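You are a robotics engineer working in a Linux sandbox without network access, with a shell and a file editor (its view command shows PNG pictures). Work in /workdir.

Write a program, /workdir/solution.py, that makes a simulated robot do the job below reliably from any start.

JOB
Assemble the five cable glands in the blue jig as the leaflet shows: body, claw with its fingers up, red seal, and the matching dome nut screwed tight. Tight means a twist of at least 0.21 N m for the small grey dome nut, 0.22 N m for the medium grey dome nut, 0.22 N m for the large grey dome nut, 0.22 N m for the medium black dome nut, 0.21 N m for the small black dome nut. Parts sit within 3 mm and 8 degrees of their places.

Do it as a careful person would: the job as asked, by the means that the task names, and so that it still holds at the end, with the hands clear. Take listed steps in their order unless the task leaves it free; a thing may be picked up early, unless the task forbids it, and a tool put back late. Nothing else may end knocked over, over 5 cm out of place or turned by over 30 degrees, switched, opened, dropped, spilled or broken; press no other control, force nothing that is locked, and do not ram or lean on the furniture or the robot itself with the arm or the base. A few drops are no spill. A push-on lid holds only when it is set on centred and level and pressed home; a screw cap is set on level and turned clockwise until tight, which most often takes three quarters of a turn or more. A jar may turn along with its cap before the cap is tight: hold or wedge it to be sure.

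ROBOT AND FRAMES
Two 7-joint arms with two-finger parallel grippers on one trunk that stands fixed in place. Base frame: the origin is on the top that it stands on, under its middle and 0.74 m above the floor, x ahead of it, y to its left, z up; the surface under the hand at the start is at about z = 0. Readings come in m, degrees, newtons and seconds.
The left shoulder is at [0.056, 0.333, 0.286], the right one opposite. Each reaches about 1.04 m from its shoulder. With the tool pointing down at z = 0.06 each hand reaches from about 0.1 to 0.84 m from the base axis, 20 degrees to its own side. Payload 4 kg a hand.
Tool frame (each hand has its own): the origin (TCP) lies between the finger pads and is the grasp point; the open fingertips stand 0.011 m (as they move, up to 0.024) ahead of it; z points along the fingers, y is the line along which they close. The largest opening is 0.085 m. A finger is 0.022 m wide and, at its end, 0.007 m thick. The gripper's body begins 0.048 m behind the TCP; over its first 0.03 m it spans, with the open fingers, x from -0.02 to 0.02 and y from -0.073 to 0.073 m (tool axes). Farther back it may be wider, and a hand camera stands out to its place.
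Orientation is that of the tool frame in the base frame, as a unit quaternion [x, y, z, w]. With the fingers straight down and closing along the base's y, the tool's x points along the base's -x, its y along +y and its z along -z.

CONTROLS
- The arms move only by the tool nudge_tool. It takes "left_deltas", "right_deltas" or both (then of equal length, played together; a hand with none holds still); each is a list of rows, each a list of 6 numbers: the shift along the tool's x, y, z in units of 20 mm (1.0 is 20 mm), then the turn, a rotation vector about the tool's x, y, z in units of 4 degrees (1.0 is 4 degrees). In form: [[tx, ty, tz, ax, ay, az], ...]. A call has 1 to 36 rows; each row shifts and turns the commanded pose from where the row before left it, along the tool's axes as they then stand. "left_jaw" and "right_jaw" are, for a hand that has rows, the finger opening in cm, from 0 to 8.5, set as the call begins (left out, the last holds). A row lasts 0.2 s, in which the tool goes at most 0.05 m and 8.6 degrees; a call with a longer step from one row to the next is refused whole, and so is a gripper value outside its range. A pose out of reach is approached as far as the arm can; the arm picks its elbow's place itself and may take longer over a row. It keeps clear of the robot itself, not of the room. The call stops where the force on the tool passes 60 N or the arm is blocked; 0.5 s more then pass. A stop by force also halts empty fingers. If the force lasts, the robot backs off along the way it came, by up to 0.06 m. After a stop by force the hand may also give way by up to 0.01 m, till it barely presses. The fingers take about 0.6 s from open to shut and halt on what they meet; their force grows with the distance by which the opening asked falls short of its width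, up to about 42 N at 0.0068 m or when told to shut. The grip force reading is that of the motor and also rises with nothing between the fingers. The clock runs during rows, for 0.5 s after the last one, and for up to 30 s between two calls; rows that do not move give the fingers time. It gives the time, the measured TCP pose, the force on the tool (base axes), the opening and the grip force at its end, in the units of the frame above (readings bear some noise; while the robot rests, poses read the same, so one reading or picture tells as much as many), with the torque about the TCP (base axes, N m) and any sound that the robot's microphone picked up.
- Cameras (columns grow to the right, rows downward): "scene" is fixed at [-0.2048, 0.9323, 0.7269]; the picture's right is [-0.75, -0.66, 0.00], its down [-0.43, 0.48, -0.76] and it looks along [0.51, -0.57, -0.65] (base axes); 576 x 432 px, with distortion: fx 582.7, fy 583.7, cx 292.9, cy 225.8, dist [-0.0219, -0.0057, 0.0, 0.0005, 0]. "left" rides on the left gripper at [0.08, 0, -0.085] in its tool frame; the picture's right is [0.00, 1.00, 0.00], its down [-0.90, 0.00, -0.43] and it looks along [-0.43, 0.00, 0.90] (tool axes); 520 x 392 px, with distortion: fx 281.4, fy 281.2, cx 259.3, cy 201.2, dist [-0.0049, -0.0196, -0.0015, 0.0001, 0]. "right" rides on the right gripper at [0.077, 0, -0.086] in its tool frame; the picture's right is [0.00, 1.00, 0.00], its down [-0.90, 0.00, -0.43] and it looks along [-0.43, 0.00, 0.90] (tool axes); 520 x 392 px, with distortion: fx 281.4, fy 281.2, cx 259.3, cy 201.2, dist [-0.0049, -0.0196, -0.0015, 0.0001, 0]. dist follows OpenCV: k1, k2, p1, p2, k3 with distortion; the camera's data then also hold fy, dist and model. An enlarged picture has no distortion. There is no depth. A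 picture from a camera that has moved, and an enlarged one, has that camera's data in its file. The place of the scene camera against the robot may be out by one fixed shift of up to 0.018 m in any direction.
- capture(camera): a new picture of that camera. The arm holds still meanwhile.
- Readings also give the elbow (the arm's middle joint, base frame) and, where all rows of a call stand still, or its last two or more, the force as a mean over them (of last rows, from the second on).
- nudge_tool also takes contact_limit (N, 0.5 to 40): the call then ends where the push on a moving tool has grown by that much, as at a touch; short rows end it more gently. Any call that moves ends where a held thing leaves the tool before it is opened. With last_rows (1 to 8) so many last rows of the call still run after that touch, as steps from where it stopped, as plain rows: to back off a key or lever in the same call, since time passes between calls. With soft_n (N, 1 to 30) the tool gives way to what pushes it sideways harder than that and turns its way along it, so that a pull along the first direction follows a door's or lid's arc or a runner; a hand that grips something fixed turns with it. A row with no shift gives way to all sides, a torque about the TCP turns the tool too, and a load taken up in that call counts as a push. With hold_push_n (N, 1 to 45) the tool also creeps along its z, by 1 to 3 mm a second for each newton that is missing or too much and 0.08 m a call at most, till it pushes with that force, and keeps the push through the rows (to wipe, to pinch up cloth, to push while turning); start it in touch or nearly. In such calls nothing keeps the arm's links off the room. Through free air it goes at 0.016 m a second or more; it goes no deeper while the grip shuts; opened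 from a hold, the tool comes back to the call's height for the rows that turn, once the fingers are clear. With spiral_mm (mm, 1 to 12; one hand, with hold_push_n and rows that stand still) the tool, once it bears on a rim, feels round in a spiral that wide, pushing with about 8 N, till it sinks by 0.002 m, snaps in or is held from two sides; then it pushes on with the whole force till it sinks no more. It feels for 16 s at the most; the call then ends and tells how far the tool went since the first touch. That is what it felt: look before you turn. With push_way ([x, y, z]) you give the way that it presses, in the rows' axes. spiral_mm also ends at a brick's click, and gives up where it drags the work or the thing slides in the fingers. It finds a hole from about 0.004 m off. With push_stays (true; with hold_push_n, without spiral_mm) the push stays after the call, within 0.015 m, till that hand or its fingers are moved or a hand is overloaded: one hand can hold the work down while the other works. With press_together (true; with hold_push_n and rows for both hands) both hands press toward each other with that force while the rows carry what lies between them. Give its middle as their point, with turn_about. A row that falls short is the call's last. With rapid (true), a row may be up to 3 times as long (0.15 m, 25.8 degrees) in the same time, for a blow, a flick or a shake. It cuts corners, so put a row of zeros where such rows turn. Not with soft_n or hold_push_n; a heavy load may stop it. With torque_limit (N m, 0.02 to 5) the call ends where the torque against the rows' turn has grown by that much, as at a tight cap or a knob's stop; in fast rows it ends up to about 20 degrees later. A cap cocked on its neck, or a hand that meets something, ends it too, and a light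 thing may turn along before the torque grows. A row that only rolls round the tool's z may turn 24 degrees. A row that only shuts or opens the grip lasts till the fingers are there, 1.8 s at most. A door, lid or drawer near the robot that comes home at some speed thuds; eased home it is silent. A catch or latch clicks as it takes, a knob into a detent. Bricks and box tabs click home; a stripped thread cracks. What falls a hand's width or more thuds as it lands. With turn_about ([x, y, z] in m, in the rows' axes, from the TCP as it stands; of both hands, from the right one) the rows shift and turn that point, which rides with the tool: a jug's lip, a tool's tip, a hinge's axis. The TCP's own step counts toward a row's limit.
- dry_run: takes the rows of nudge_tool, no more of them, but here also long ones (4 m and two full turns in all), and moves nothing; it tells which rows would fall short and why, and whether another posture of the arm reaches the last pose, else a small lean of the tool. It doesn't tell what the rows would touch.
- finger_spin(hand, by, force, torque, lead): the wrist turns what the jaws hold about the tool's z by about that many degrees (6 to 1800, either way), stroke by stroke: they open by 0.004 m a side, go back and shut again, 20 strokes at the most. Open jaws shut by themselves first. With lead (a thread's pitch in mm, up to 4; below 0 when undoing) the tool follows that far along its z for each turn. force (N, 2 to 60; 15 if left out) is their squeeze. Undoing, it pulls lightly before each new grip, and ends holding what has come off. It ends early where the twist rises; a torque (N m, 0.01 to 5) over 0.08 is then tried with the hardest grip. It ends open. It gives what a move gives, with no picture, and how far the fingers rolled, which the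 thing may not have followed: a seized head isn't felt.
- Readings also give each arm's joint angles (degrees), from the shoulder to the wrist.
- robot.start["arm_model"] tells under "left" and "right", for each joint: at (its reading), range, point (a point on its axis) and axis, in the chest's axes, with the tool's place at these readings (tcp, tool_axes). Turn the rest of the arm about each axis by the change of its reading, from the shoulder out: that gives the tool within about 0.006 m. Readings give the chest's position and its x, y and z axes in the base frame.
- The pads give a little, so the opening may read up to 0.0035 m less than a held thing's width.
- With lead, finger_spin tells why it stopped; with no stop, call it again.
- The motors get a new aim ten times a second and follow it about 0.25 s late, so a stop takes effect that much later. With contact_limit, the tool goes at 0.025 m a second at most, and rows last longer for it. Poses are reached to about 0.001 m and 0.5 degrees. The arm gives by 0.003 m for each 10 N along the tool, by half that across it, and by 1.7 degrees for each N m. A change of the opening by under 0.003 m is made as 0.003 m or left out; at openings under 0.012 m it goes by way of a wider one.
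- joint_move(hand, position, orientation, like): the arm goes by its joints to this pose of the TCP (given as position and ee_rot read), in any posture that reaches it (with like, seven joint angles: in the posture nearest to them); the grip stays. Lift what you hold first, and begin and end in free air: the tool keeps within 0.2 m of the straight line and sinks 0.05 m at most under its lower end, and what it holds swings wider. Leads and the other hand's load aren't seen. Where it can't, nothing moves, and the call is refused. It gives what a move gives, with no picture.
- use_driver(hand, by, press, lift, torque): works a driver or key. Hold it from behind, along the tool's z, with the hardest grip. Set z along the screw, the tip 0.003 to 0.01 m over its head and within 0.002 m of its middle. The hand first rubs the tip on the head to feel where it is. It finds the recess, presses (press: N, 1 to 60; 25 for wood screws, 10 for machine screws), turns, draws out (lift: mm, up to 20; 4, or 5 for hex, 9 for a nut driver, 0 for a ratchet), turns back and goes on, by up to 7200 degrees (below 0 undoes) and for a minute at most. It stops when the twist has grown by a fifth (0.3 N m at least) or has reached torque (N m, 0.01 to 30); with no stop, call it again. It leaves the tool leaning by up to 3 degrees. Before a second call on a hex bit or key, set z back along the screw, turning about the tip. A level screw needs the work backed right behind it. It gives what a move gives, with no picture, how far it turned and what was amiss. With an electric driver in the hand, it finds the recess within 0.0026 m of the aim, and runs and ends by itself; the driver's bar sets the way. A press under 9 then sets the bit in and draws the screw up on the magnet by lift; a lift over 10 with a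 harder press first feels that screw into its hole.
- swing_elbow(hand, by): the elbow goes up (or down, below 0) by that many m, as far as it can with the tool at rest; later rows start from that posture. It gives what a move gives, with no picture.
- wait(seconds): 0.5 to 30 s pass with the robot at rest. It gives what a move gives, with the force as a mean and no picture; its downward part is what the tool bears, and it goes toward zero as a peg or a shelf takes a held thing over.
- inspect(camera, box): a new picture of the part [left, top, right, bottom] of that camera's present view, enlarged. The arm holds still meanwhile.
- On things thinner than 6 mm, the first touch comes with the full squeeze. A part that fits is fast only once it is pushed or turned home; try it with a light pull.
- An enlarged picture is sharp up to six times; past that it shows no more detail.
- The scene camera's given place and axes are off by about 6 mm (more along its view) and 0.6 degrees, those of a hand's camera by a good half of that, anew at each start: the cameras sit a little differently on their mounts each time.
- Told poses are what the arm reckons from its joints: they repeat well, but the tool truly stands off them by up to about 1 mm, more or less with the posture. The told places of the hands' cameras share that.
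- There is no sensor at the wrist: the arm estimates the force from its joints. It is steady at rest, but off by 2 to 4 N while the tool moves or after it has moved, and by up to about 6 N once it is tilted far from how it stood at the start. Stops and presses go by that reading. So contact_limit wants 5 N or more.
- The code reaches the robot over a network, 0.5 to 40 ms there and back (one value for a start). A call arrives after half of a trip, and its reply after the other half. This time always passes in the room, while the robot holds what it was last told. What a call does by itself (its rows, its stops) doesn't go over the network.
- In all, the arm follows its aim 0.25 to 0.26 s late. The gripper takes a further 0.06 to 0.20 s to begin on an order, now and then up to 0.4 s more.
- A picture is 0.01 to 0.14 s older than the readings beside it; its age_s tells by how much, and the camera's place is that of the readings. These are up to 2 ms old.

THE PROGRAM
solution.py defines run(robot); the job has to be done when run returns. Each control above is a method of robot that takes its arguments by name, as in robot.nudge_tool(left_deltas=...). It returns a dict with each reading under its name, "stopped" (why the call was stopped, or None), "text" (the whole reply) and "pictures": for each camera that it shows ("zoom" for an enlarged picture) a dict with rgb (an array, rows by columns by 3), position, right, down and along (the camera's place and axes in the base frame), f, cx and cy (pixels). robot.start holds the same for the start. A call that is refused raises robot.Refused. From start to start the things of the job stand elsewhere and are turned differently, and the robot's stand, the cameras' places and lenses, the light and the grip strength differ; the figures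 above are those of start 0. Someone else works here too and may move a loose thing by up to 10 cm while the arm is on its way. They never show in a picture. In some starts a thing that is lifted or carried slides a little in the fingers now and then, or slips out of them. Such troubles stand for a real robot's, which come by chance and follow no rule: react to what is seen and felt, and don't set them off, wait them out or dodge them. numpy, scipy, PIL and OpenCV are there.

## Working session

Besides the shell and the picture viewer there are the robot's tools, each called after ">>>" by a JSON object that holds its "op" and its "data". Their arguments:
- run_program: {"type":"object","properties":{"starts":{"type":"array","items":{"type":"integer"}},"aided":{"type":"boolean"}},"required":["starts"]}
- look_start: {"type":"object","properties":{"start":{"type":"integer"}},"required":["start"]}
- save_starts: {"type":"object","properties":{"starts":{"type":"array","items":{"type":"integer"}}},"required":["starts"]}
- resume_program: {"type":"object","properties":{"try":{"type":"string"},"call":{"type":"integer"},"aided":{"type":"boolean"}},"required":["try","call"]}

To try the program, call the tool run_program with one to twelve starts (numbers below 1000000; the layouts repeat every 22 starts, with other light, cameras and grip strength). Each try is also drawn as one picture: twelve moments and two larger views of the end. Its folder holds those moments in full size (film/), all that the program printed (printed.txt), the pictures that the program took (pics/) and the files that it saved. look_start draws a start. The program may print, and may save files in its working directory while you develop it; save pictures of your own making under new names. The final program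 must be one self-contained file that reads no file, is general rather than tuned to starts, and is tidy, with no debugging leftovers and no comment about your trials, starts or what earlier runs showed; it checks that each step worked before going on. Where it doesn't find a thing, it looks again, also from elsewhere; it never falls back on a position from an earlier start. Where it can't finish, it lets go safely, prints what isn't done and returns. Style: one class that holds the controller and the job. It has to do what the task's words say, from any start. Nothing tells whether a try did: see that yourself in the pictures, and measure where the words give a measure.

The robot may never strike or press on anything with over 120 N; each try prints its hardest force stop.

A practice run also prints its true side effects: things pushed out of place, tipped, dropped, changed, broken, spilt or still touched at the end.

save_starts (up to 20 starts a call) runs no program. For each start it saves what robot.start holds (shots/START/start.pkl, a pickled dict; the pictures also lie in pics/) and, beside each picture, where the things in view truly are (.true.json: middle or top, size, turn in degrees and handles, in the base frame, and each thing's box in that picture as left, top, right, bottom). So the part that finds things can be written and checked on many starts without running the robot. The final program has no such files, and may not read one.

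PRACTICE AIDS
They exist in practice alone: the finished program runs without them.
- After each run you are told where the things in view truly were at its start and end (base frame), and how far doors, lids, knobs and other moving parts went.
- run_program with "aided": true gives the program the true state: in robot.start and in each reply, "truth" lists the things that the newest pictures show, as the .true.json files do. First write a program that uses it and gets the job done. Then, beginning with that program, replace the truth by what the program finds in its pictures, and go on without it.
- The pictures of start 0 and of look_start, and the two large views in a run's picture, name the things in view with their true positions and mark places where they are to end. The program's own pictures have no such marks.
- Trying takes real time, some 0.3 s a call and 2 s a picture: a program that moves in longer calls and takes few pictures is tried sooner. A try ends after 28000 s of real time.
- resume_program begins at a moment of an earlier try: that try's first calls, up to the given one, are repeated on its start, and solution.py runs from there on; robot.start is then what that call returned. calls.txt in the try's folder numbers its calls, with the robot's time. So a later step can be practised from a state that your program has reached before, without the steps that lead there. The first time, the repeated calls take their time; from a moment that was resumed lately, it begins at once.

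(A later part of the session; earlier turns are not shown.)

```bash
cd /workdir && cat src/c_find.py src/d_arm.py
```

```text
# ---------------------------------------------------------------- finding parts

def grid(low, high, z, pitch):
    """Points on a level plane; rows run along x, columns along y."""
    x, y = np.meshgrid(np.arange(low[0], high[0], pitch), np.arange(low[1], high[1], pitch), indexing="ij")
    return np.dstack([x, y, np.full(x.shape, z)])


def flatten(view, points):
    """The picture's colours at the points of a grid, and where it shows them."""
    pixels = project(view, points)
    pitch = np.linalg.norm(points[0, 0] - points[0, 1])
    shrink = pitch * view.focus[0] / np.linalg.norm(view.eye - points.mean((0, 1)))
    rgb = cv2.GaussianBlur(view.rgb, (0, 0), 0.4 * shrink) if shrink > 1.3 else view.rgb
    local = (points - view.eye) @ view.axes.T
    return sample(rgb, pixels), in_picture(view, pixels) & (local[..., 1] < CLEAR_OF_FINGERS * local[..., 2])


def footprint(view, z):
    height, width = view.rgb.shape[:2]
    corners = on_plane(view, np.array([[0, 0], [width, 0], [0, height], [width, height]], float), z)[:, :2]
    return corners.min(0), corners.max(0)


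@lru_cache(maxsize=None)
def stock_contour(kind, size, bearing, slant):
    a, b = np.radians(bearing), np.radians(slant)
    return contour(kind, size, 0.3 * np.array([np.cos(a) * np.sin(b), np.sin(a) * np.sin(b), np.cos(b)]), 0.002)


def quick_contour(kind, size, centre, turn, eye):
    """Contour in the base frame for a part at centre with rotation turn, from a stock of viewing angles."""
    local = turn.T @ (eye - centre)
    bearing = np.degrees(np.arctan2(local[1], local[0]))
    slant = 5 * round(np.degrees(np.arctan2(np.hypot(*local[:2]), local[2])) / 5)
    rest = wrap(bearing, 60) if kind in HEXAGONAL else 0
    points, tangents = stock_contour(kind, size, 10 * round(rest / 10), slant)
    turn = turn @ yawed(bearing - rest)
    return centre + points @ turn.T, tangents @ turn.T


def top_circles(kind, size):
    return {"body": (NECK[size], BORE[size]), "claw": (RING[size], RING[size] - 0.003),
            "seal": (RING[size],), "nut": (HOLE[size],)}[kind]


def circle_candidates(view):
    """Yields kind, size and foot point wherever the top circles of an upright part seem to show."""
    z, pitch = 0.02, 0.0007
    points = grid(*footprint(view, z), z, pitch)
    rgb, valid = flatten(view, points)
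    field = edge_field(rgb, valid)[0] * cv2.erode(valid.astype(np.uint8), np.ones((5, 5)))[..., None]
    row, column = np.mgrid[-36:37, -36:37]
    distance, angle = np.hypot(row, column) * pitch, np.arctan2(row, column)
    for kind, size in product(KINDS, range(3)):
        scale = (view.eye[2] - z) / (view.eye[2] - HEIGHT[kind])
        weight = sum(np.exp(-((distance - r * scale) / 0.0005) ** 2) for r in top_circles(kind, size))
        weight /= weight.sum()
        score = sum(cv2.filter2D(field[..., i], -1, (weight * wave(2 * angle)).astype(np.float32),
                                 borderType=cv2.BORDER_CONSTANT) for i, wave in enumerate((np.cos, np.sin)))
        peaks = np.argwhere((score > 0.42) & (score == cv2.dilate(score, np.ones((9, 9)))))
        for i, j in sorted(peaks, key=lambda at: -score[tuple(at)])[:12]:
            top = view.eye + (points[i, j] - view.eye) / scale
            yield kind, size, top * [1, 1, 0]


def top_colour(view, kind, size, centre, turn):
    flat = ACROSS_FLATS[size] / 2
    radius = {"body": (NECK[size] + BORE[size]) / 2, "claw": RING[size] - 0.0015,
              "seal": RING[size] - 0.003, "nut": (HOLE[size] + flat - DOME) / 2}[kind]
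    rim = centre + circle(radius, HEIGHT[kind], 0.001)[0] @ turn.T
    return np.quantile(sample(view.rgb, project(view, rim)), 0.65, axis=0)


def hue_of(rgb, table):
    """Red and blue share of colours, taken against the grey of the table."""
    r, g, b = np.moveaxis((rgb + 4) / (table + 4), -1, 0)
    return np.log(r / g), np.log(b / r)


def table_colour(view, centre):
    around = np.vstack([circle(r, 0, 0.004)[0] for r in (0.04, 0.05, 0.06, 0.07)]) + centre * [1, 1, 0]
    pixels = project(view, around)
    colours = sample(view.rgb, pixels)[in_picture(view, pixels)]
    plain = colours.max(1) < 1.45 * colours.min(1) + 4
    return np.median(colours[plain] if plain.sum() > 20 else view.rgb.reshape(-1, 3), axis=0)


def find_parts(view):
    """Upright parts on the table that the picture shows in full."""
    shifts = np.array([(x, y, 0) for x in (-7e-4, 0, 7e-4) for y in (-7e-4, 0, 7e-4)])[:, None]
    found = []
    for kind, size, centre in circle_candidates(view):
        table = table_colour(view, centre)
        colour = top_colour(view, kind, size, centre, np.eye(3))
        red, blue = hue_of(colour, table)
        shade = np.log((colour.mean() + 1) / (table.mean() + 1))
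        if (red > 0.5) != (kind == "seal") or blue > 0.6 or kind == "claw" and shade < 0.3:
            continue
        best = (-1,)
        for yaw in range(0, 60 if kind in HEXAGONAL else 1, 5):
            points, tangents = quick_contour(kind, size, centre, yawed(yaw), view.eye)
            pixels, normals = edge_normals(view, points + shifts, tangents)
            scores = edge_response(view, pixels, normals).mean(1)
            best = max(best, (scores.max(), yaw, int(scores.argmax()), len(points), in_picture(view, pixels).all()))
        score, yaw, nudge, count, whole = best
        centre = centre + shifts[nudge, 0]
        gaps = kind == "claw" and finger_gaps(view, size, centre, np.eye(3), [(RING[size] - 0.0015, HEIGHT[kind])]) > 0.08
        if score > 0.4 and gaps == (kind == "claw"):
            found.append(SimpleNamespace(
                kind=kind, size=size, black=bool(kind in HEXAGONAL and shade < 0), centre=centre,
                turn=yawed(yaw), score=score, whole=whole,
                evidence=score + 0.1 * gaps + 0.04 * np.log(count) - 0.5 * np.linalg.norm(view.eye - centre)))
    kept = []
    for part in sorted(found, key=lambda p: -p.evidence):
        if not any(overlap(part, other) for other in kept):
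            kept.append(part)
    return [part for part in kept if part.whole]


def attitudes(kind, size):
    """Yields rotations of a part in all attitudes, each with its edges (from its middle) as seen from above."""
    for slant in range(0, 181, 15):
        count = max(1, round(20 * np.sin(np.radians(slant))))
        for bearing in range(0, 60 if kind in HEXAGONAL else 1, 20 if count > 1 else 10):
            points, tangents = stock_contour(kind, size, bearing, slant)
            for heading in np.arange(count) * 360 / count:
                turn = yawed(heading) @ spin([0, -np.radians(slant), 0]) @ yawed(-bearing)
                yield turn, (points - HEIGHT[kind] / 2 * UP) @ turn.T, tangents @ turn.T


def likely_poses(view, part, point, cells, pitch):
    """Foot points and rotations, best first, at which a part may lie with its middle about as high as a point near it.

    The picture is laid out so that a part keeps its shape all over it, and matched with the part in every attitude.
    """
    height = view.eye[2] - point[2]
    offset = (point - view.eye)[:2]
    middle = unit(offset) * height * np.arcsinh(np.linalg.norm(offset) / height)
    chart = grid(middle - cells * pitch / 2, middle + (cells - 0.5) * pitch / 2, 0, pitch)
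    points = view.eye - height * UP + unit(chart) * height * np.sinh(np.linalg.norm(chart, axis=-1, keepdims=True) / height)
    rgb, valid = flatten(view, points)
    field = edge_field(rgb, valid)[0] * (valid * sample(view.unexplained, project(view, points)))[..., None]
    field = cv2.GaussianBlur(field.astype(np.float32), (0, 0), 0.0008 / pitch)
    spectrum, matches = fft2(field[..., 0] + 1j * field[..., 1]), []
    for turn, edges, tangents in attitudes(part.kind, part.size):
        places = np.rint(edges[:, :2] / (1 - edges[:, 2:] / height) / pitch).astype(int) % cells
        kernel = np.zeros((cells, cells), np.complex64)
        np.add.at(kernel, tuple(places.T), (unit(tangents[:, :2]) @ [1, -1j]) ** 2 / len(edges))
        score = ifft2(spectrum * fft2(kernel).conj()).real
        spot = points[np.unravel_index(score.argmax(), score.shape)]
        turn = spin(np.cross(UP, unit(view.eye - spot))) @ turn
        matches.append((score.max(), spot - HEIGHT[part.kind] / 2 * turn[:, 2], turn))
    return [match[1:] for match in sorted(matches, key=lambda match: -match[0])]


def distinct(poses, part, count):
    """The first poses of a part that differ from one another in place or attitude."""
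    kept = []
    for pose in poses:
        if len(kept) < count and not any(np.linalg.norm(pose[0] - other[0]) < HEIGHT[part.kind]
                                         and pose[1][:, 2] @ other[1][:, 2] > 0.93 for other in kept):
            kept.append(pose)
    return kept


def fit_freely(views, part, centre, turn, eye):
    """Fits a part in all its freedoms, from a pose that is about right as seen from eye."""
    outline, half = outline_of(part, 0.0015), HEIGHT[part.kind] / 2
    ray = unit(eye - centre - half * turn[:, 2])
    across = unit(np.cross(ray, [1, 0, 0]))
    sides = across, np.cross(ray, across)
    if len(views) > 1:
        centre, turn, _ = fit(views, outline, centre, turn, [shift(ray, 0.03)])
    centre, turn, _ = fit(views, outline, centre, turn, [shift(side, 0.002) for side in sides] + [swing(ray, 12, half * turn[:, 2])])
    roll = [swing(turn[:, 2], 20)] * (part.kind in HEXAGONAL)
    centre, turn, _ = fit(views, outline, centre, turn, [swing(axis, 12, half * turn[:, 2]) for axis in turn.T[:2]] + roll)
    return fit(views, outline, centre, turn, [shift(axis, 0.001) for axis in np.eye(3)]
               + [swing(axis, 4, half * turn[:, 2]) for axis in turn.T[:2 + len(roll)]])


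def flipped(part, centre, turn):
    return centre + HEIGHT[part.kind] * turn[:, 2], turn * [1, -1, -1]


def girth(part):
    return RING[part.size] if part.kind in ("claw", "seal") else ACROSS_FLATS[part.size] / 2


def overlap(part, other):
    return np.linalg.norm((part.centre - other.centre)[:2]) < 0.8 * (girth(part) + girth(other))


def without(things, *gone):
    return [thing for thing in things if not any(thing is other for other in gone)]


def blobs(mask):
    count, labels = cv2.connectedComponents(mask)
    return [labels == label for label in range(1, count)]


def find_furniture(views, jig, parts):
    """Big bright things round the jig: leaflet boards as boxes in the jig's frame, and the rest as columns."""
    local = grid((-0.3, -0.6), (0.36, 0.45), 0, 0.003)
    points, seen, bright = jig.centre + local @ jig.turn.T, 0, 0
    for view in views:
        rgb, valid = flatten(view, points)
        near = valid & (abs(local[..., 0]) < 0.17) & (abs(local[..., 1]) < 0.3)
        if near.sum() > 1000:
            seen, bright = seen + valid, bright + (valid & (rgb.mean(2) > 1.55 * np.median(rgb[near].mean(1))))
    share = bright / np.maximum(seen, 1)
    for part in parts:
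        share *= np.linalg.norm(points - part.centre, axis=-1) > girth(part) + 0.008
    mask = cv2.morphologyEx((share > 0.6).astype(np.uint8), cv2.MORPH_CLOSE, np.ones((5, 5)))
    fronts = mask * np.roll((share < 0.15) & (seen > 0), 4, 0) * (local[..., 0] > 0.1)
    fronts = cv2.morphologyEx(fronts.astype(np.uint8), cv2.MORPH_CLOSE, np.ones((1, 15)))
    boards, clutter = [], []
    for blob in blobs(cv2.morphologyEx(fronts, cv2.MORPH_OPEN, np.ones((1, 41)))):
        low, high = local[blob].min(0), local[blob].max(0)
        boards.append((low - [0.003, 0.006, 1], np.array([low[0] + BOARD_DEPTH, high[1] + 0.006, BOARD_HEIGHT])))
    for blob in blobs(mask):
        middle, radius = cv2.minEnclosingCircle(points[blob][:, :2].astype(np.float32))
        if 0.05 < radius < 0.1 and blob.sum() * 0.003 ** 2 > 1.3 * radius ** 2:
            clutter.append((np.array(middle), radius, 0.03))
    return boards, clutter


def find_plate(view):
    """Middle of the pocket row and rotation of the jig (x away from its labels), or None."""
    pitch = 0.002
    low, high = footprint(view, 0.008)
    points = grid(np.maximum(low, view.eye[:2] - 0.5), np.minimum(high, view.eye[:2] + 0.5), 0.008, pitch)
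    rgb, valid = flatten(view, points)
    table = np.median(rgb[valid], axis=0)
    blue = cv2.morphologyEx(((hue_of(rgb, table)[1] > 0.55) & valid).astype(np.uint8), cv2.MORPH_CLOSE, np.ones((3, 3)))
    count, labels = cv2.connectedComponents(blue)
    for label in np.argsort(-np.bincount(labels.ravel())[1:])[:4] + 1:
        spots = points[labels == label][:, :2]
        if len(spots) * pitch ** 2 < 0.018:
            break
        corners = cv2.boxPoints(cv2.minAreaRect(spots.astype(np.float32)))
        across, along = sorted((corners[1] - corners[0], corners[2] - corners[1]), key=np.linalg.norm)
        if 0.07 < np.linalg.norm(across) < 0.11 and 0.35 < np.linalg.norm(along) < 0.45:
            centre, turn = np.r_[corners.mean(0), 0], spin(UP * np.arctan2(across[1], across[0]))
            local = (points - centre) @ turn
            strip = (abs(local[..., 1]) < 0.18) & (abs(abs(local[..., 0]) - 0.033) < 0.005)
            if rgb[strip & (local[..., 0] > 0)][:, 0].mean() > rgb[strip & (local[..., 0] < 0)][:, 0].mean():
                turn = turn @ yawed(180)
            return SimpleNamespace(centre=centre + 0.004 * turn[:, 0], turn=turn)
    return None


# ---------------------------------------------------------------- the arm

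def facing(yaw, lean=0.0):
    """Tool orientation: fingers down, camera side toward yaw, fingers leaning toward that side by lean."""
    return yawed(yaw) @ np.diag([1.0, -1.0, -1.0]) @ spin([0, np.radians(lean), 0])


def bearing_of(point):
    return np.degrees(np.arctan2(point[..., 1] - SHOULDER[1], point[..., 0] - SHOULDER[0]))


def fingertip(opening):
    """How far the fingertips stand ahead of the TCP at an opening."""
    return np.sqrt(0.0575 ** 2 - (0.037 - (OPEN - opening) / 2) ** 2) - 0.033


def joints_for(positions, turns):
    """Elbow-up joint angles for tool poses, and a cost that grows toward the arm's limits (infinite beyond)."""
    wrist = positions - HAND * turns[:, :, 2] - SHOULDER
    span, out = np.linalg.norm(wrist, axis=1), np.hypot(wrist[:, 0], wrist[:, 1])
    bend = np.pi - np.arccos(np.clip((UPPER_ARM ** 2 + FOREARM ** 2 - span ** 2) / (2 * UPPER_ARM * FOREARM), -1, 1))
    pitch = np.arctan2(out, wrist[:, 2]) - np.arctan2(FOREARM * np.sin(bend), UPPER_ARM + FOREARM * np.cos(bend))
    heading = np.arctan2(wrist[:, 1], wrist[:, 0])
    local = Rotation.from_euler("ZY", np.c_[heading, pitch + bend]).as_matrix().transpose(0, 2, 1) @ turns
    joints = np.degrees(np.c_[-heading, pitch, 0 * pitch, bend, np.arctan2(local[:, 1, 2], local[:, 0, 2]),
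                              np.arccos(np.clip(local[:, 2, 2], -1, 1)), np.arctan2(-local[:, 2, 1], local[:, 2, 0])])
    spare = np.c_[160 - abs(joints[:, 0]), joints[:, 1] + 30, (143.8 - joints[:, 3]) * 5, joints[:, 3] - 20,
                  115 - abs(joints[:, 4]), (joints[:, 5] - 6) * 2, 112 - joints[:, 5], 166 - abs(joints[:, 6])]
    cost = (np.maximum(1 - spare / 20, 0) ** 2).sum(1)
    return joints, np.where((spare.min(1) > 0) & (out > 0.08), cost, np.inf)


def pose_for(joints):
    shoulder = Rotation.from_euler("ZYZ", joints[:, :3] * [-1, 1, 1], degrees=True)
    elbow = shoulder * Rotation.from_euler("Y", joints[:, 3:4], degrees=True)
    tool = elbow * Rotation.from_euler("ZYZ", joints[:, 4:] - [0, 0, 180], degrees=True)
    return SHOULDER + UPPER_ARM * shoulder.apply(UP) + FOREARM * elbow.apply(UP) + HAND * tool.apply(UP), tool.as_matrix()


def hand_hull(opening):
    """Spheres (x, y, z, radius) in the tool frame that outline the fingers, the palm, the camera and the wrist."""
    tip, half = fingertip(opening), opening / 2
    hull = [(x, side * (half + out), tip - back, 0) for side in (1, -1) for x in np.linspace(-0.011, 0.011, 5)
            for back, out in ((0, 0), (0, 0.0075), (0.011, 0), (0.011, 0.008), (0.016, 0.0135), (0.026, 0.0195))]
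    hull += [(x, side * y, z, 0.008) for side in (1, -1) for x in (-0.01, 0.01)
             for y, z in ((half + 0.018, tip - 0.039), (half + 0.025, tip - 0.051), (0.06, -0.06), (0.066, -0.078))]
    hull += [(0, y, -0.068, 0.021) for y in (-0.03, 0, 0.03)]
    hull += [(0, 0, z, 0.046) for z in (-0.11, -0.15, -0.25, -0.31)]
    hull += [(0.082, 0, -0.1, 0.03), (0.05, 0, -0.11, 0.03), (0, 0, -0.195, 0.075)]
    return np.array(hull)


def box_gap(points, low, high):
    """Distance from points to a box, negative inside."""
    beyond = np.maximum(low - points, points - high)
    return np.linalg.norm(np.maximum(beyond, 0), axis=-1) + np.minimum(beyond.max(-1), 0)


def column_gap(points, centre, radius, top):
    beyond = np.stack([np.linalg.norm(points[..., :2] - centre[:2], axis=-1) - radius, points[..., 2] - top], -1)
    return np.linalg.norm(np.maximum(beyond, 0), axis=-1) + np.minimum(beyond.max(-1), 0)


def robot_gap(points):
    """Distance from points to the arm's own base and to the post between the arms."""
    pole = np.stack([points[..., 0] + 0.35 * np.maximum(points[..., 2] - 0.1, 0), points[..., 1]], -1)
    return np.minimum.reduce([
        column_gap(points, SHOULDER, 0.05, 0.33), np.linalg.norm(points - SHOULDER, axis=-1) - 0.075,
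        column_gap(points, np.zeros(2), 0.055, 0.1), np.linalg.norm(pole, axis=-1) - 0.025,
        box_gap(points, np.array([-0.125, -0.032, -1]), np.array([0.073, 0.032, 0.106]))])


def between(start, end, step=0.03, degrees=7.0):
    """Poses from start (not included) to end on a straight line, in rows that the arm accepts."""
    twist = Rotation.from_matrix(start[1].T @ end[1]).as_rotvec()
    count = int(max(np.linalg.norm(end[0] - start[0]) / step, np.degrees(np.linalg.norm(twist)) / degrees) + 0.999)
    return [(start[0] + (end[0] - start[0]) * share, start[1] @ spin(twist * share))
            for share in np.arange(1, count + 1) / max(count, 1)]


def arc(start, end, pace):
    """Poses from start to end round the arm's base; with a pace over 1 the reach changes later than the heading."""
    ends, tilts = [], []
    for position, turn in (start, end):
        wrist = position - HAND * turn[:, 2]
        heading, yaw = bearing_of(wrist), yaw_of(turn)
        ends.append([heading, wrap(yaw - heading), np.linalg.norm((wrist - SHOULDER)[:2]), wrist[2]])
        tilts.append(yawed(-yaw) @ turn)
    ends, twist = np.array(ends), Rotation.from_matrix(tilts[0].T @ tilts[1]).as_rotvec()

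    def pose_at(share):
        eased = share ** pace if pace >= 1 else 1 - (1 - share) ** (1 / pace)
        heading, yaw, reach, height = ends[0] + (ends[1] - ends[0]) * [share, share, eased, share]
        turn = yawed(heading + yaw) @ tilts[0] @ spin(twist * share)
        return SHOULDER * [1, 1, 0] + yawed(heading)[:, 0] * reach + height * UP + HAND * turn[:, 2], turn

    shares = np.linspace(0, 1, 41)
    fine = [pose_at(share) for share in shares]
    rows = np.cumsum([0] + [max(np.linalg.norm(b[0] - a[0]) / 0.03, np.linalg.norm(b[1] - a[1]) / 0.17, 1e-6)
                            for a, b in zip(fine, fine[1:])])
    return [pose_at(share) for share in np.interp(np.linspace(0, rows[-1], int(rows[-1]) + 2)[1:], rows, shares)]


def yaw_of(turn):
    return np.degrees(np.arctan2(turn[0, 1], -turn[1, 1]))


def grip_width(part):
    return 2 * (NECK[part.size] if part.kind == "body" else girth(part))


def grasp_of(part, yaw, lean):
    """An upright part's foot and rotation in the tool frame when it is gripped with the tool at yaw and lean."""
    turn, slope = facing(yaw, lean), abs(np.sin(np.radians(lean)))
    corner = max(0.0, 0.011 - 0.0025 / max(slope, 0.01))
    height = TIP[part.kind] + (0.011 - corner) * slope
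    touch = np.array([-np.sign(lean) * corner, 0, fingertip(grip_width(part))])
    return touch - turn.T @ UP * height, turn.T @ part.turn


def loose_grasp(part, yaw, lean, height, depth):
    """Grasp and gripped width for a part in any attitude, with the fingertips depth beyond a point of its axis."""
    axes = facing(yaw, lean).T @ part.turn
    points = (skin(part.kind, part.size) - height * UP) @ axes.T
    covered_width = 2 * np.abs(points[(abs(points[:, 0]) < 0.011) & (points[:, 2] < depth), 1]).max(initial=0)
    width = min(covered_width, 2 * girth(part))
    return ((fingertip(width) - depth) * UP - height * axes[:, 2], axes), width


def upright_lean(grasp):
    """The lean of the tool at which a part, held in a grasp, is upright."""
    return np.degrees(np.arctan2(grasp[1][0, 2], -grasp[1][2, 2]))


def tool_pose(grasp, centre, turn):
    """The tool pose that puts a part, held in a grasp, at centre with rotation turn."""
    tool = turn @ grasp[1].T
    return centre - tool @ grasp[0], tool


def stacked(poses):
    return tuple(np.array(column) for column in zip(*poses))
```

```bash
cd /workdir && cat src/e_job.py note.py exp.py
```

```text
# ---------------------------------------------------------------- the job

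class GlandAssembler:
    def __init__(self, robot):
        self.robot = robot
        self.state = robot.wait(seconds=0.5)
        self.aim = self.pose()
        self.opening = self.state["left_grip_width"]
        self.camera_error = np.zeros(6)
        self.first_picture = robot.capture(camera="left")["pictures"]["left"]
        self.mount = self.mounted_camera(self.aim)
        self.home = self.aim
        self.jig = None
        self.pockets, self.parts, self.boards, self.clutter = [], [], [], []
        self.held, self.strays = None, []

    # ---- moving

    def pose(self):
        return np.array(self.state["left_position"]), Rotation.from_quat(self.state["left_ee_rot"]).as_matrix()

    def follow(self, poses, opening=None, **options):
        """Takes the tool through the poses. Returns why it stopped short, or None."""
        poses = poses or [self.aim]
        if opening is not None:
            self.opening = opening
            options["left_jaw"] = float(np.clip(opening, 0, OPEN)) * 100
        for first in range(0, len(poses), 36):
            path = [self.aim] + poses[first:first + 36]
            rows = [np.r_[a[1].T @ (b[0] - a[0]) / 0.02, Rotation.from_matrix(a[1].T @ b[1]).as_rotvec(degrees=True) / 4]
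                    for a, b in zip(path, path[1:])]
            self.state = self.robot.nudge_tool(left_deltas=np.round(rows, 6).tolist(), **options)
            trouble = self.state["stopped"] or next((key for key in self.state if "out of reach" in key), None)
            if trouble:
                self.aim = self.reached(path)
                return trouble
            self.aim = path[-1]
        return None

    def reached(self, path):
        """The commanded pose after a stop: the point of the path nearest to the tool, else the tool's own pose."""
        position, turn = self.pose()
        fine = path[:1] + [pose for a, b in zip(path, path[1:]) for pose in between(a, b, 0.0003, 0.5)]
        miss = [np.linalg.norm(p - position) + 0.05 * np.linalg.norm(r - turn) for p, r in fine]
        return fine[int(np.argmin(miss))] if min(miss) < 0.002 else (position, turn)

    def move(self, position, turn=None, step=0.03, **options):
        return self.follow(between(self.aim, (position, self.aim[1] if turn is None else turn), step), **options)

    def grip(self, opening):
        return self.follow([], opening)

    def clearance(self, positions, turns, hull, skip=(), table=True):
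        """The least distance between the hull, at each of the poses, and everything known to stand about."""
        points = positions[:, None] + np.einsum("nij,kj->nki", turns, hull[:, :3])
        gaps = np.minimum(self.fixture_gap(points), points[..., 2] + 0.004 if table else np.inf)
        things = without(self.things(), *self.pockets, *skip)
        columns = [(part.centre, girth(part) * (1.1 if part.kind in HEXAGONAL else 1), part.centre[2] + HEIGHT[part.kind])
                   for part in things]
        columns += [(pocket.centre, ACROSS_FLATS[pocket.size] * 0.55 + 0.005, RIM) for pocket in self.pockets]
        low, high = points.min((0, 1)) - 0.12, points.max((0, 1)) + 0.12
        for centre, radius, top in columns + self.clutter:
            if (centre[:2] > low[:2]).all() and (centre[:2] < high[:2]).all() and top > low[2]:
                gaps = np.minimum(gaps, column_gap(points, centre, radius, top))
        return (gaps - hull[:, 3]).min(1)

    def hull(self):
        """The outline of the hand as it is, with the part that it holds."""
        hull = hand_hull(max(self.opening, self.state["left_grip_width"]))
        if self.held is None:
            return hull
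        points = self.held.grasp[0] + skin(self.held.kind, self.held.size)[::4] @ self.held.grasp[1].T
        return np.vstack([hull, np.c_[points, np.zeros(len(points))]])

    def things(self):
        return self.parts + self.pockets + [part for pocket in self.pockets for part in pocket.stack]

    def fixture_gap(self, points):
        gaps = robot_gap(points)
        if self.jig:
            local = (points - self.jig.centre) @ self.jig.turn
            gaps = np.minimum(gaps, box_gap(local, np.array([-0.047, -0.205, -1]), np.array([0.037, 0.205, 0.005])))
            for low, high in self.boards:
                face = (low[0] - local[..., 0]) * np.sin(BOARD_SLOPE) + local[..., 2] * np.cos(BOARD_SLOPE)
                gaps = np.minimum(gaps, np.maximum(face, box_gap(local, low, high)))
        return gaps

    def fly(self, position, turn):
        """Takes the hand through free air to a pose, over a higher way where the direct one is not clear."""
        hull = self.hull()
        share = np.linspace(0, 1, 25)[:, None]
        for rise in (0, 0.03, 0.06, 0.1, 0.15, 0.22):
            level = min(self.aim[0][2], position[2]) + rise
            stops = np.array([self.aim[0], position])
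            stops[:, 2] = np.maximum(stops[:, 2], level)
            joints = joints_for(stops, np.array([self.aim[1], turn]))[0]
            start = joints[0] if rise else np.array(self.state["left_joint angles"])
            ends = self.clearance(stops, np.array([self.aim[1], turn]), hull).min()
            if self.clearance(*pose_for(start + (joints[1] - start) * share), hull).min() > min(0.015, ends - 0.004):
                break
        if rise:
            self.move(stops[0], step=0.04)
        self.state = self.robot.joint_move(hand="left", position=stops[1].tolist(), like=joints[1].tolist(),
                                           orientation=Rotation.from_matrix(turn).as_quat().tolist())
        self.aim = self.pose() if self.state["stopped"] else (stops[1], turn)
        return self.state["stopped"] or (self.move(position, step=0.04) if stops[1, 2] > position[2] else None)

    # ---- looking

    def mounted_camera(self, pose):
        """The hand camera in the tool frame, from the first picture and the tool's pose at that time."""
        camera = make_camera(self.first_picture, self.camera_error)
        camera.eye, camera.axes = pose[1].T @ (camera.eye - pose[0]), camera.axes @ pose[1]
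        return camera

    def picture(self, point=None, half_width=0.05):
        """A picture of the hand camera: the whole view, or enlarged around a point."""
        if point is None:
            return make_view(self.robot.capture(camera="left")["pictures"]["left"], self.camera_error)
        position, turn = self.pose()
        local = turn.T @ (point - position)
        full = np.array(np.shape(self.first_picture["rgb"])[1::-1]) / 2
        depth = max((local - self.mount.eye) @ self.mount.axes[2], 0.05)
        half = full * np.clip(self.mount.focus[0] * half_width / depth / full[0], 1 / 6, 1)
        middle = np.clip(project(self.mount, local), half, 2 * full - half)
        box = np.rint(np.r_[middle - half, middle + half]).astype(int).tolist()
        return make_view(self.robot.inspect(camera="left", box=box)["pictures"]["zoom"], self.camera_error)

    def face(self, point, distance, yaw=None, slant=10.0):
        """Points the camera at a point from about above, with a free line of sight. Returns whether it could."""
        yaws, leans = np.array(list(product(np.arange(0, 360, 15), np.arange(-40, 31, 10)))).T
        turns = np.array([facing(a, b) for a, b in zip(yaws, leans)])
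        sights = turns @ unit(self.mount.axes[2] - 0.25 * self.mount.axes[1])
        for span in distance * np.array([1, 1.4, 1.9]):
            positions = point - span * sights - turns @ self.mount.eye
            joints, cost = joints_for(positions, turns)
            cost += (np.degrees(np.arccos(-sights[:, 2])) - slant) ** 2 / 200
            cost += np.abs(joints - self.state["left_joint angles"]).max(1) / 100
            cost += abs(joints[:, 6]) / 200 if yaw is None else abs(wrap(yaws - yaw)) / 15
            cost[self.clearance(positions, turns, hand_hull(OPEN)) < 0.025] = np.inf
            rays = point - sights[:, None] * np.linspace(0.04, span, 12)[:, None]
            cost += 100 * np.maximum(0.03 - self.fixture_gap(rays).min(1), 0)
            for i in np.argsort(cost)[:4]:
                with suppress(self.robot.Refused):
                    if np.isfinite(cost[i]) and not self.fly(positions[i], turns[i]):
                        return True
        return False

    def park_right_arm(self):
        self.state = self.robot.joint_move(hand="right", position=[0.37, -0.33, 0.35], like=[0, 0, 0, 95, 0, 85, 90],
                                           orientation=Rotation.from_matrix(facing(90)).as_quat().tolist())

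    def find_jig(self):
        for x, y in ((0.28, 0.4), (0.28, 0.2), (0.28, 0.6), (0.42, 0.4), (0.15, 0.65), (0.3, 0.0)):
            if self.face(np.array([x, y, 0]), 0.5, yaw=0):
                self.jig = find_plate(self.picture())
                if self.jig:
                    self.pockets = [SimpleNamespace(kind="pocket", size=size, black=black, stack=[], tight=False,
                                                    in_doubt=False, tries=0, turn=self.jig.turn @ yawed(30),
                                                    centre=self.jig.centre + self.jig.turn[:, 1] * offset)
                                    for size, black, offset in POCKETS]
                    return True
        return False

    def sight_pockets(self, indices, reach):
        """Camera data, pocket index, pixel of the rim's middle and rotation for each pocket that shows well."""
        sightings = []
        for i in indices:
            pocket = self.pockets[i]
            view = self.picture(pocket.centre + RIM * UP, 0.06 + reach)
            ray = unit(view.eye - pocket.centre - RIM * UP)
            centre, turn, _ = fit([view], outline_of(pocket), pocket.centre, pocket.turn,
                                  [shift((1, 0, 0), reach), shift((0, 1, 0), reach), shift(ray, 0.008)])
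            centre, turn, score = fit([view], outline_of(pocket), centre, turn, [
                shift((1, 0, 0), 0.001), shift((0, 1, 0), 0.001), shift(ray, 0.004), swing(UP, 2)])
            if score > 0.4:
                sightings.append((view.picture, i, project(view, centre + RIM * UP)))
        return sightings

    def calibrate(self):
        """Finds the pockets, and how the camera truly sits on the hand, from views at several turns of the wrist."""
        sightings = self.sight_pockets((0, 2, 4), 0.015)
        self.adjust(sightings)
        for middle, offset in ((1, -100), (1, 0), (3, 0), (3, 100), (2, 100)):
            point = self.pockets[middle].centre + RIM * UP
            if self.face(point, 0.2, yaw=bearing_of(point) + offset, slant=20):
                sightings += self.sight_pockets((middle - 1, middle, middle + 1), 0.012)
                miss = self.adjust(sightings)
        return miss

    def adjust(self, sightings):
        """Fits the camera's error and the pockets' places to the sightings. Returns the median miss in m."""
        offsets = np.array([offset for _, _, offset in POCKETS])[:, None]

        def misses(x):
            centres = np.c_[x[6:16].reshape(5, 2), np.full(5, RIM)]
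            row = centres[:, :2] - x[16:18] - offsets * [-np.sin(x[18]), np.cos(x[18])]
            seen = []
            for picture, i, pixel in sightings:
                camera = make_camera(picture, x[:6])
                span = np.linalg.norm(centres[i] - camera.eye)
                seen.append((project(camera, centres[i]) - pixel) / camera.focus * 0.2 / 0.0004 * min(span / 0.2, 1))
            return np.r_[np.concatenate(seen), x[:3] / 0.006, x[3:6] / 0.012, row.ravel() / 0.001]

        start = np.r_[self.camera_error, np.concatenate([pocket.centre[:2] for pocket in self.pockets]),
                      self.jig.centre[:2], np.arctan2(self.jig.turn[1, 0], self.jig.turn[0, 0])]
        x = least_squares(misses, least_squares(misses, start, x_scale=1e-3, loss="soft_l1").x, x_scale=1e-3, loss="cauchy").x
        self.camera_error = x[:6]
        self.mount = self.mounted_camera(self.home)
        self.jig.centre, self.jig.turn = np.r_[x[16:18], 0], spin(UP * x[18])
        for pocket, place in zip(self.pockets, x[6:16].reshape(5, 2)):
            pocket.centre, pocket.turn = np.r_[place, 0], self.jig.turn @ yawed(30)
        self.note("adjust", x[:3] * 1000, np.degrees(x[3:6]), x[16:18], np.degrees(x[18]))
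        return np.median(np.abs(misses(x)[:-16])) * 0.0004


    def note(self, *items):
        with open("log.txt", "a") as f:
            print("%.0f" % self.state["t"], *[np.round(i, 4 if i.size and np.abs(i).max() < 0.9 and i.size > 3 else 2 if i.size and np.abs(i).max() > 0.9 else 3).tolist() if isinstance(i, (np.ndarray, np.floating)) else i for i in items], file=f)

    def dump(self, part, view):
        import pickle
        keep = lambda t: SimpleNamespace(kind=t.kind, size=t.size, black=t.black, centre=t.centre.copy(), turn=t.turn.copy())
        with open("views.pkl", "ab") as f:
            pickle.dump(dict(t=self.state["t"], part=keep(part), picture=dict(view.picture), error=self.camera_error, state={k: v for k, v in self.state.items() if k.startswith("left")},
                             things=[keep(t) for t in self.things()], jig=self.jig, boards=self.boards), f)


def run(robot):
    GlandAssembler(robot).assemble()
```

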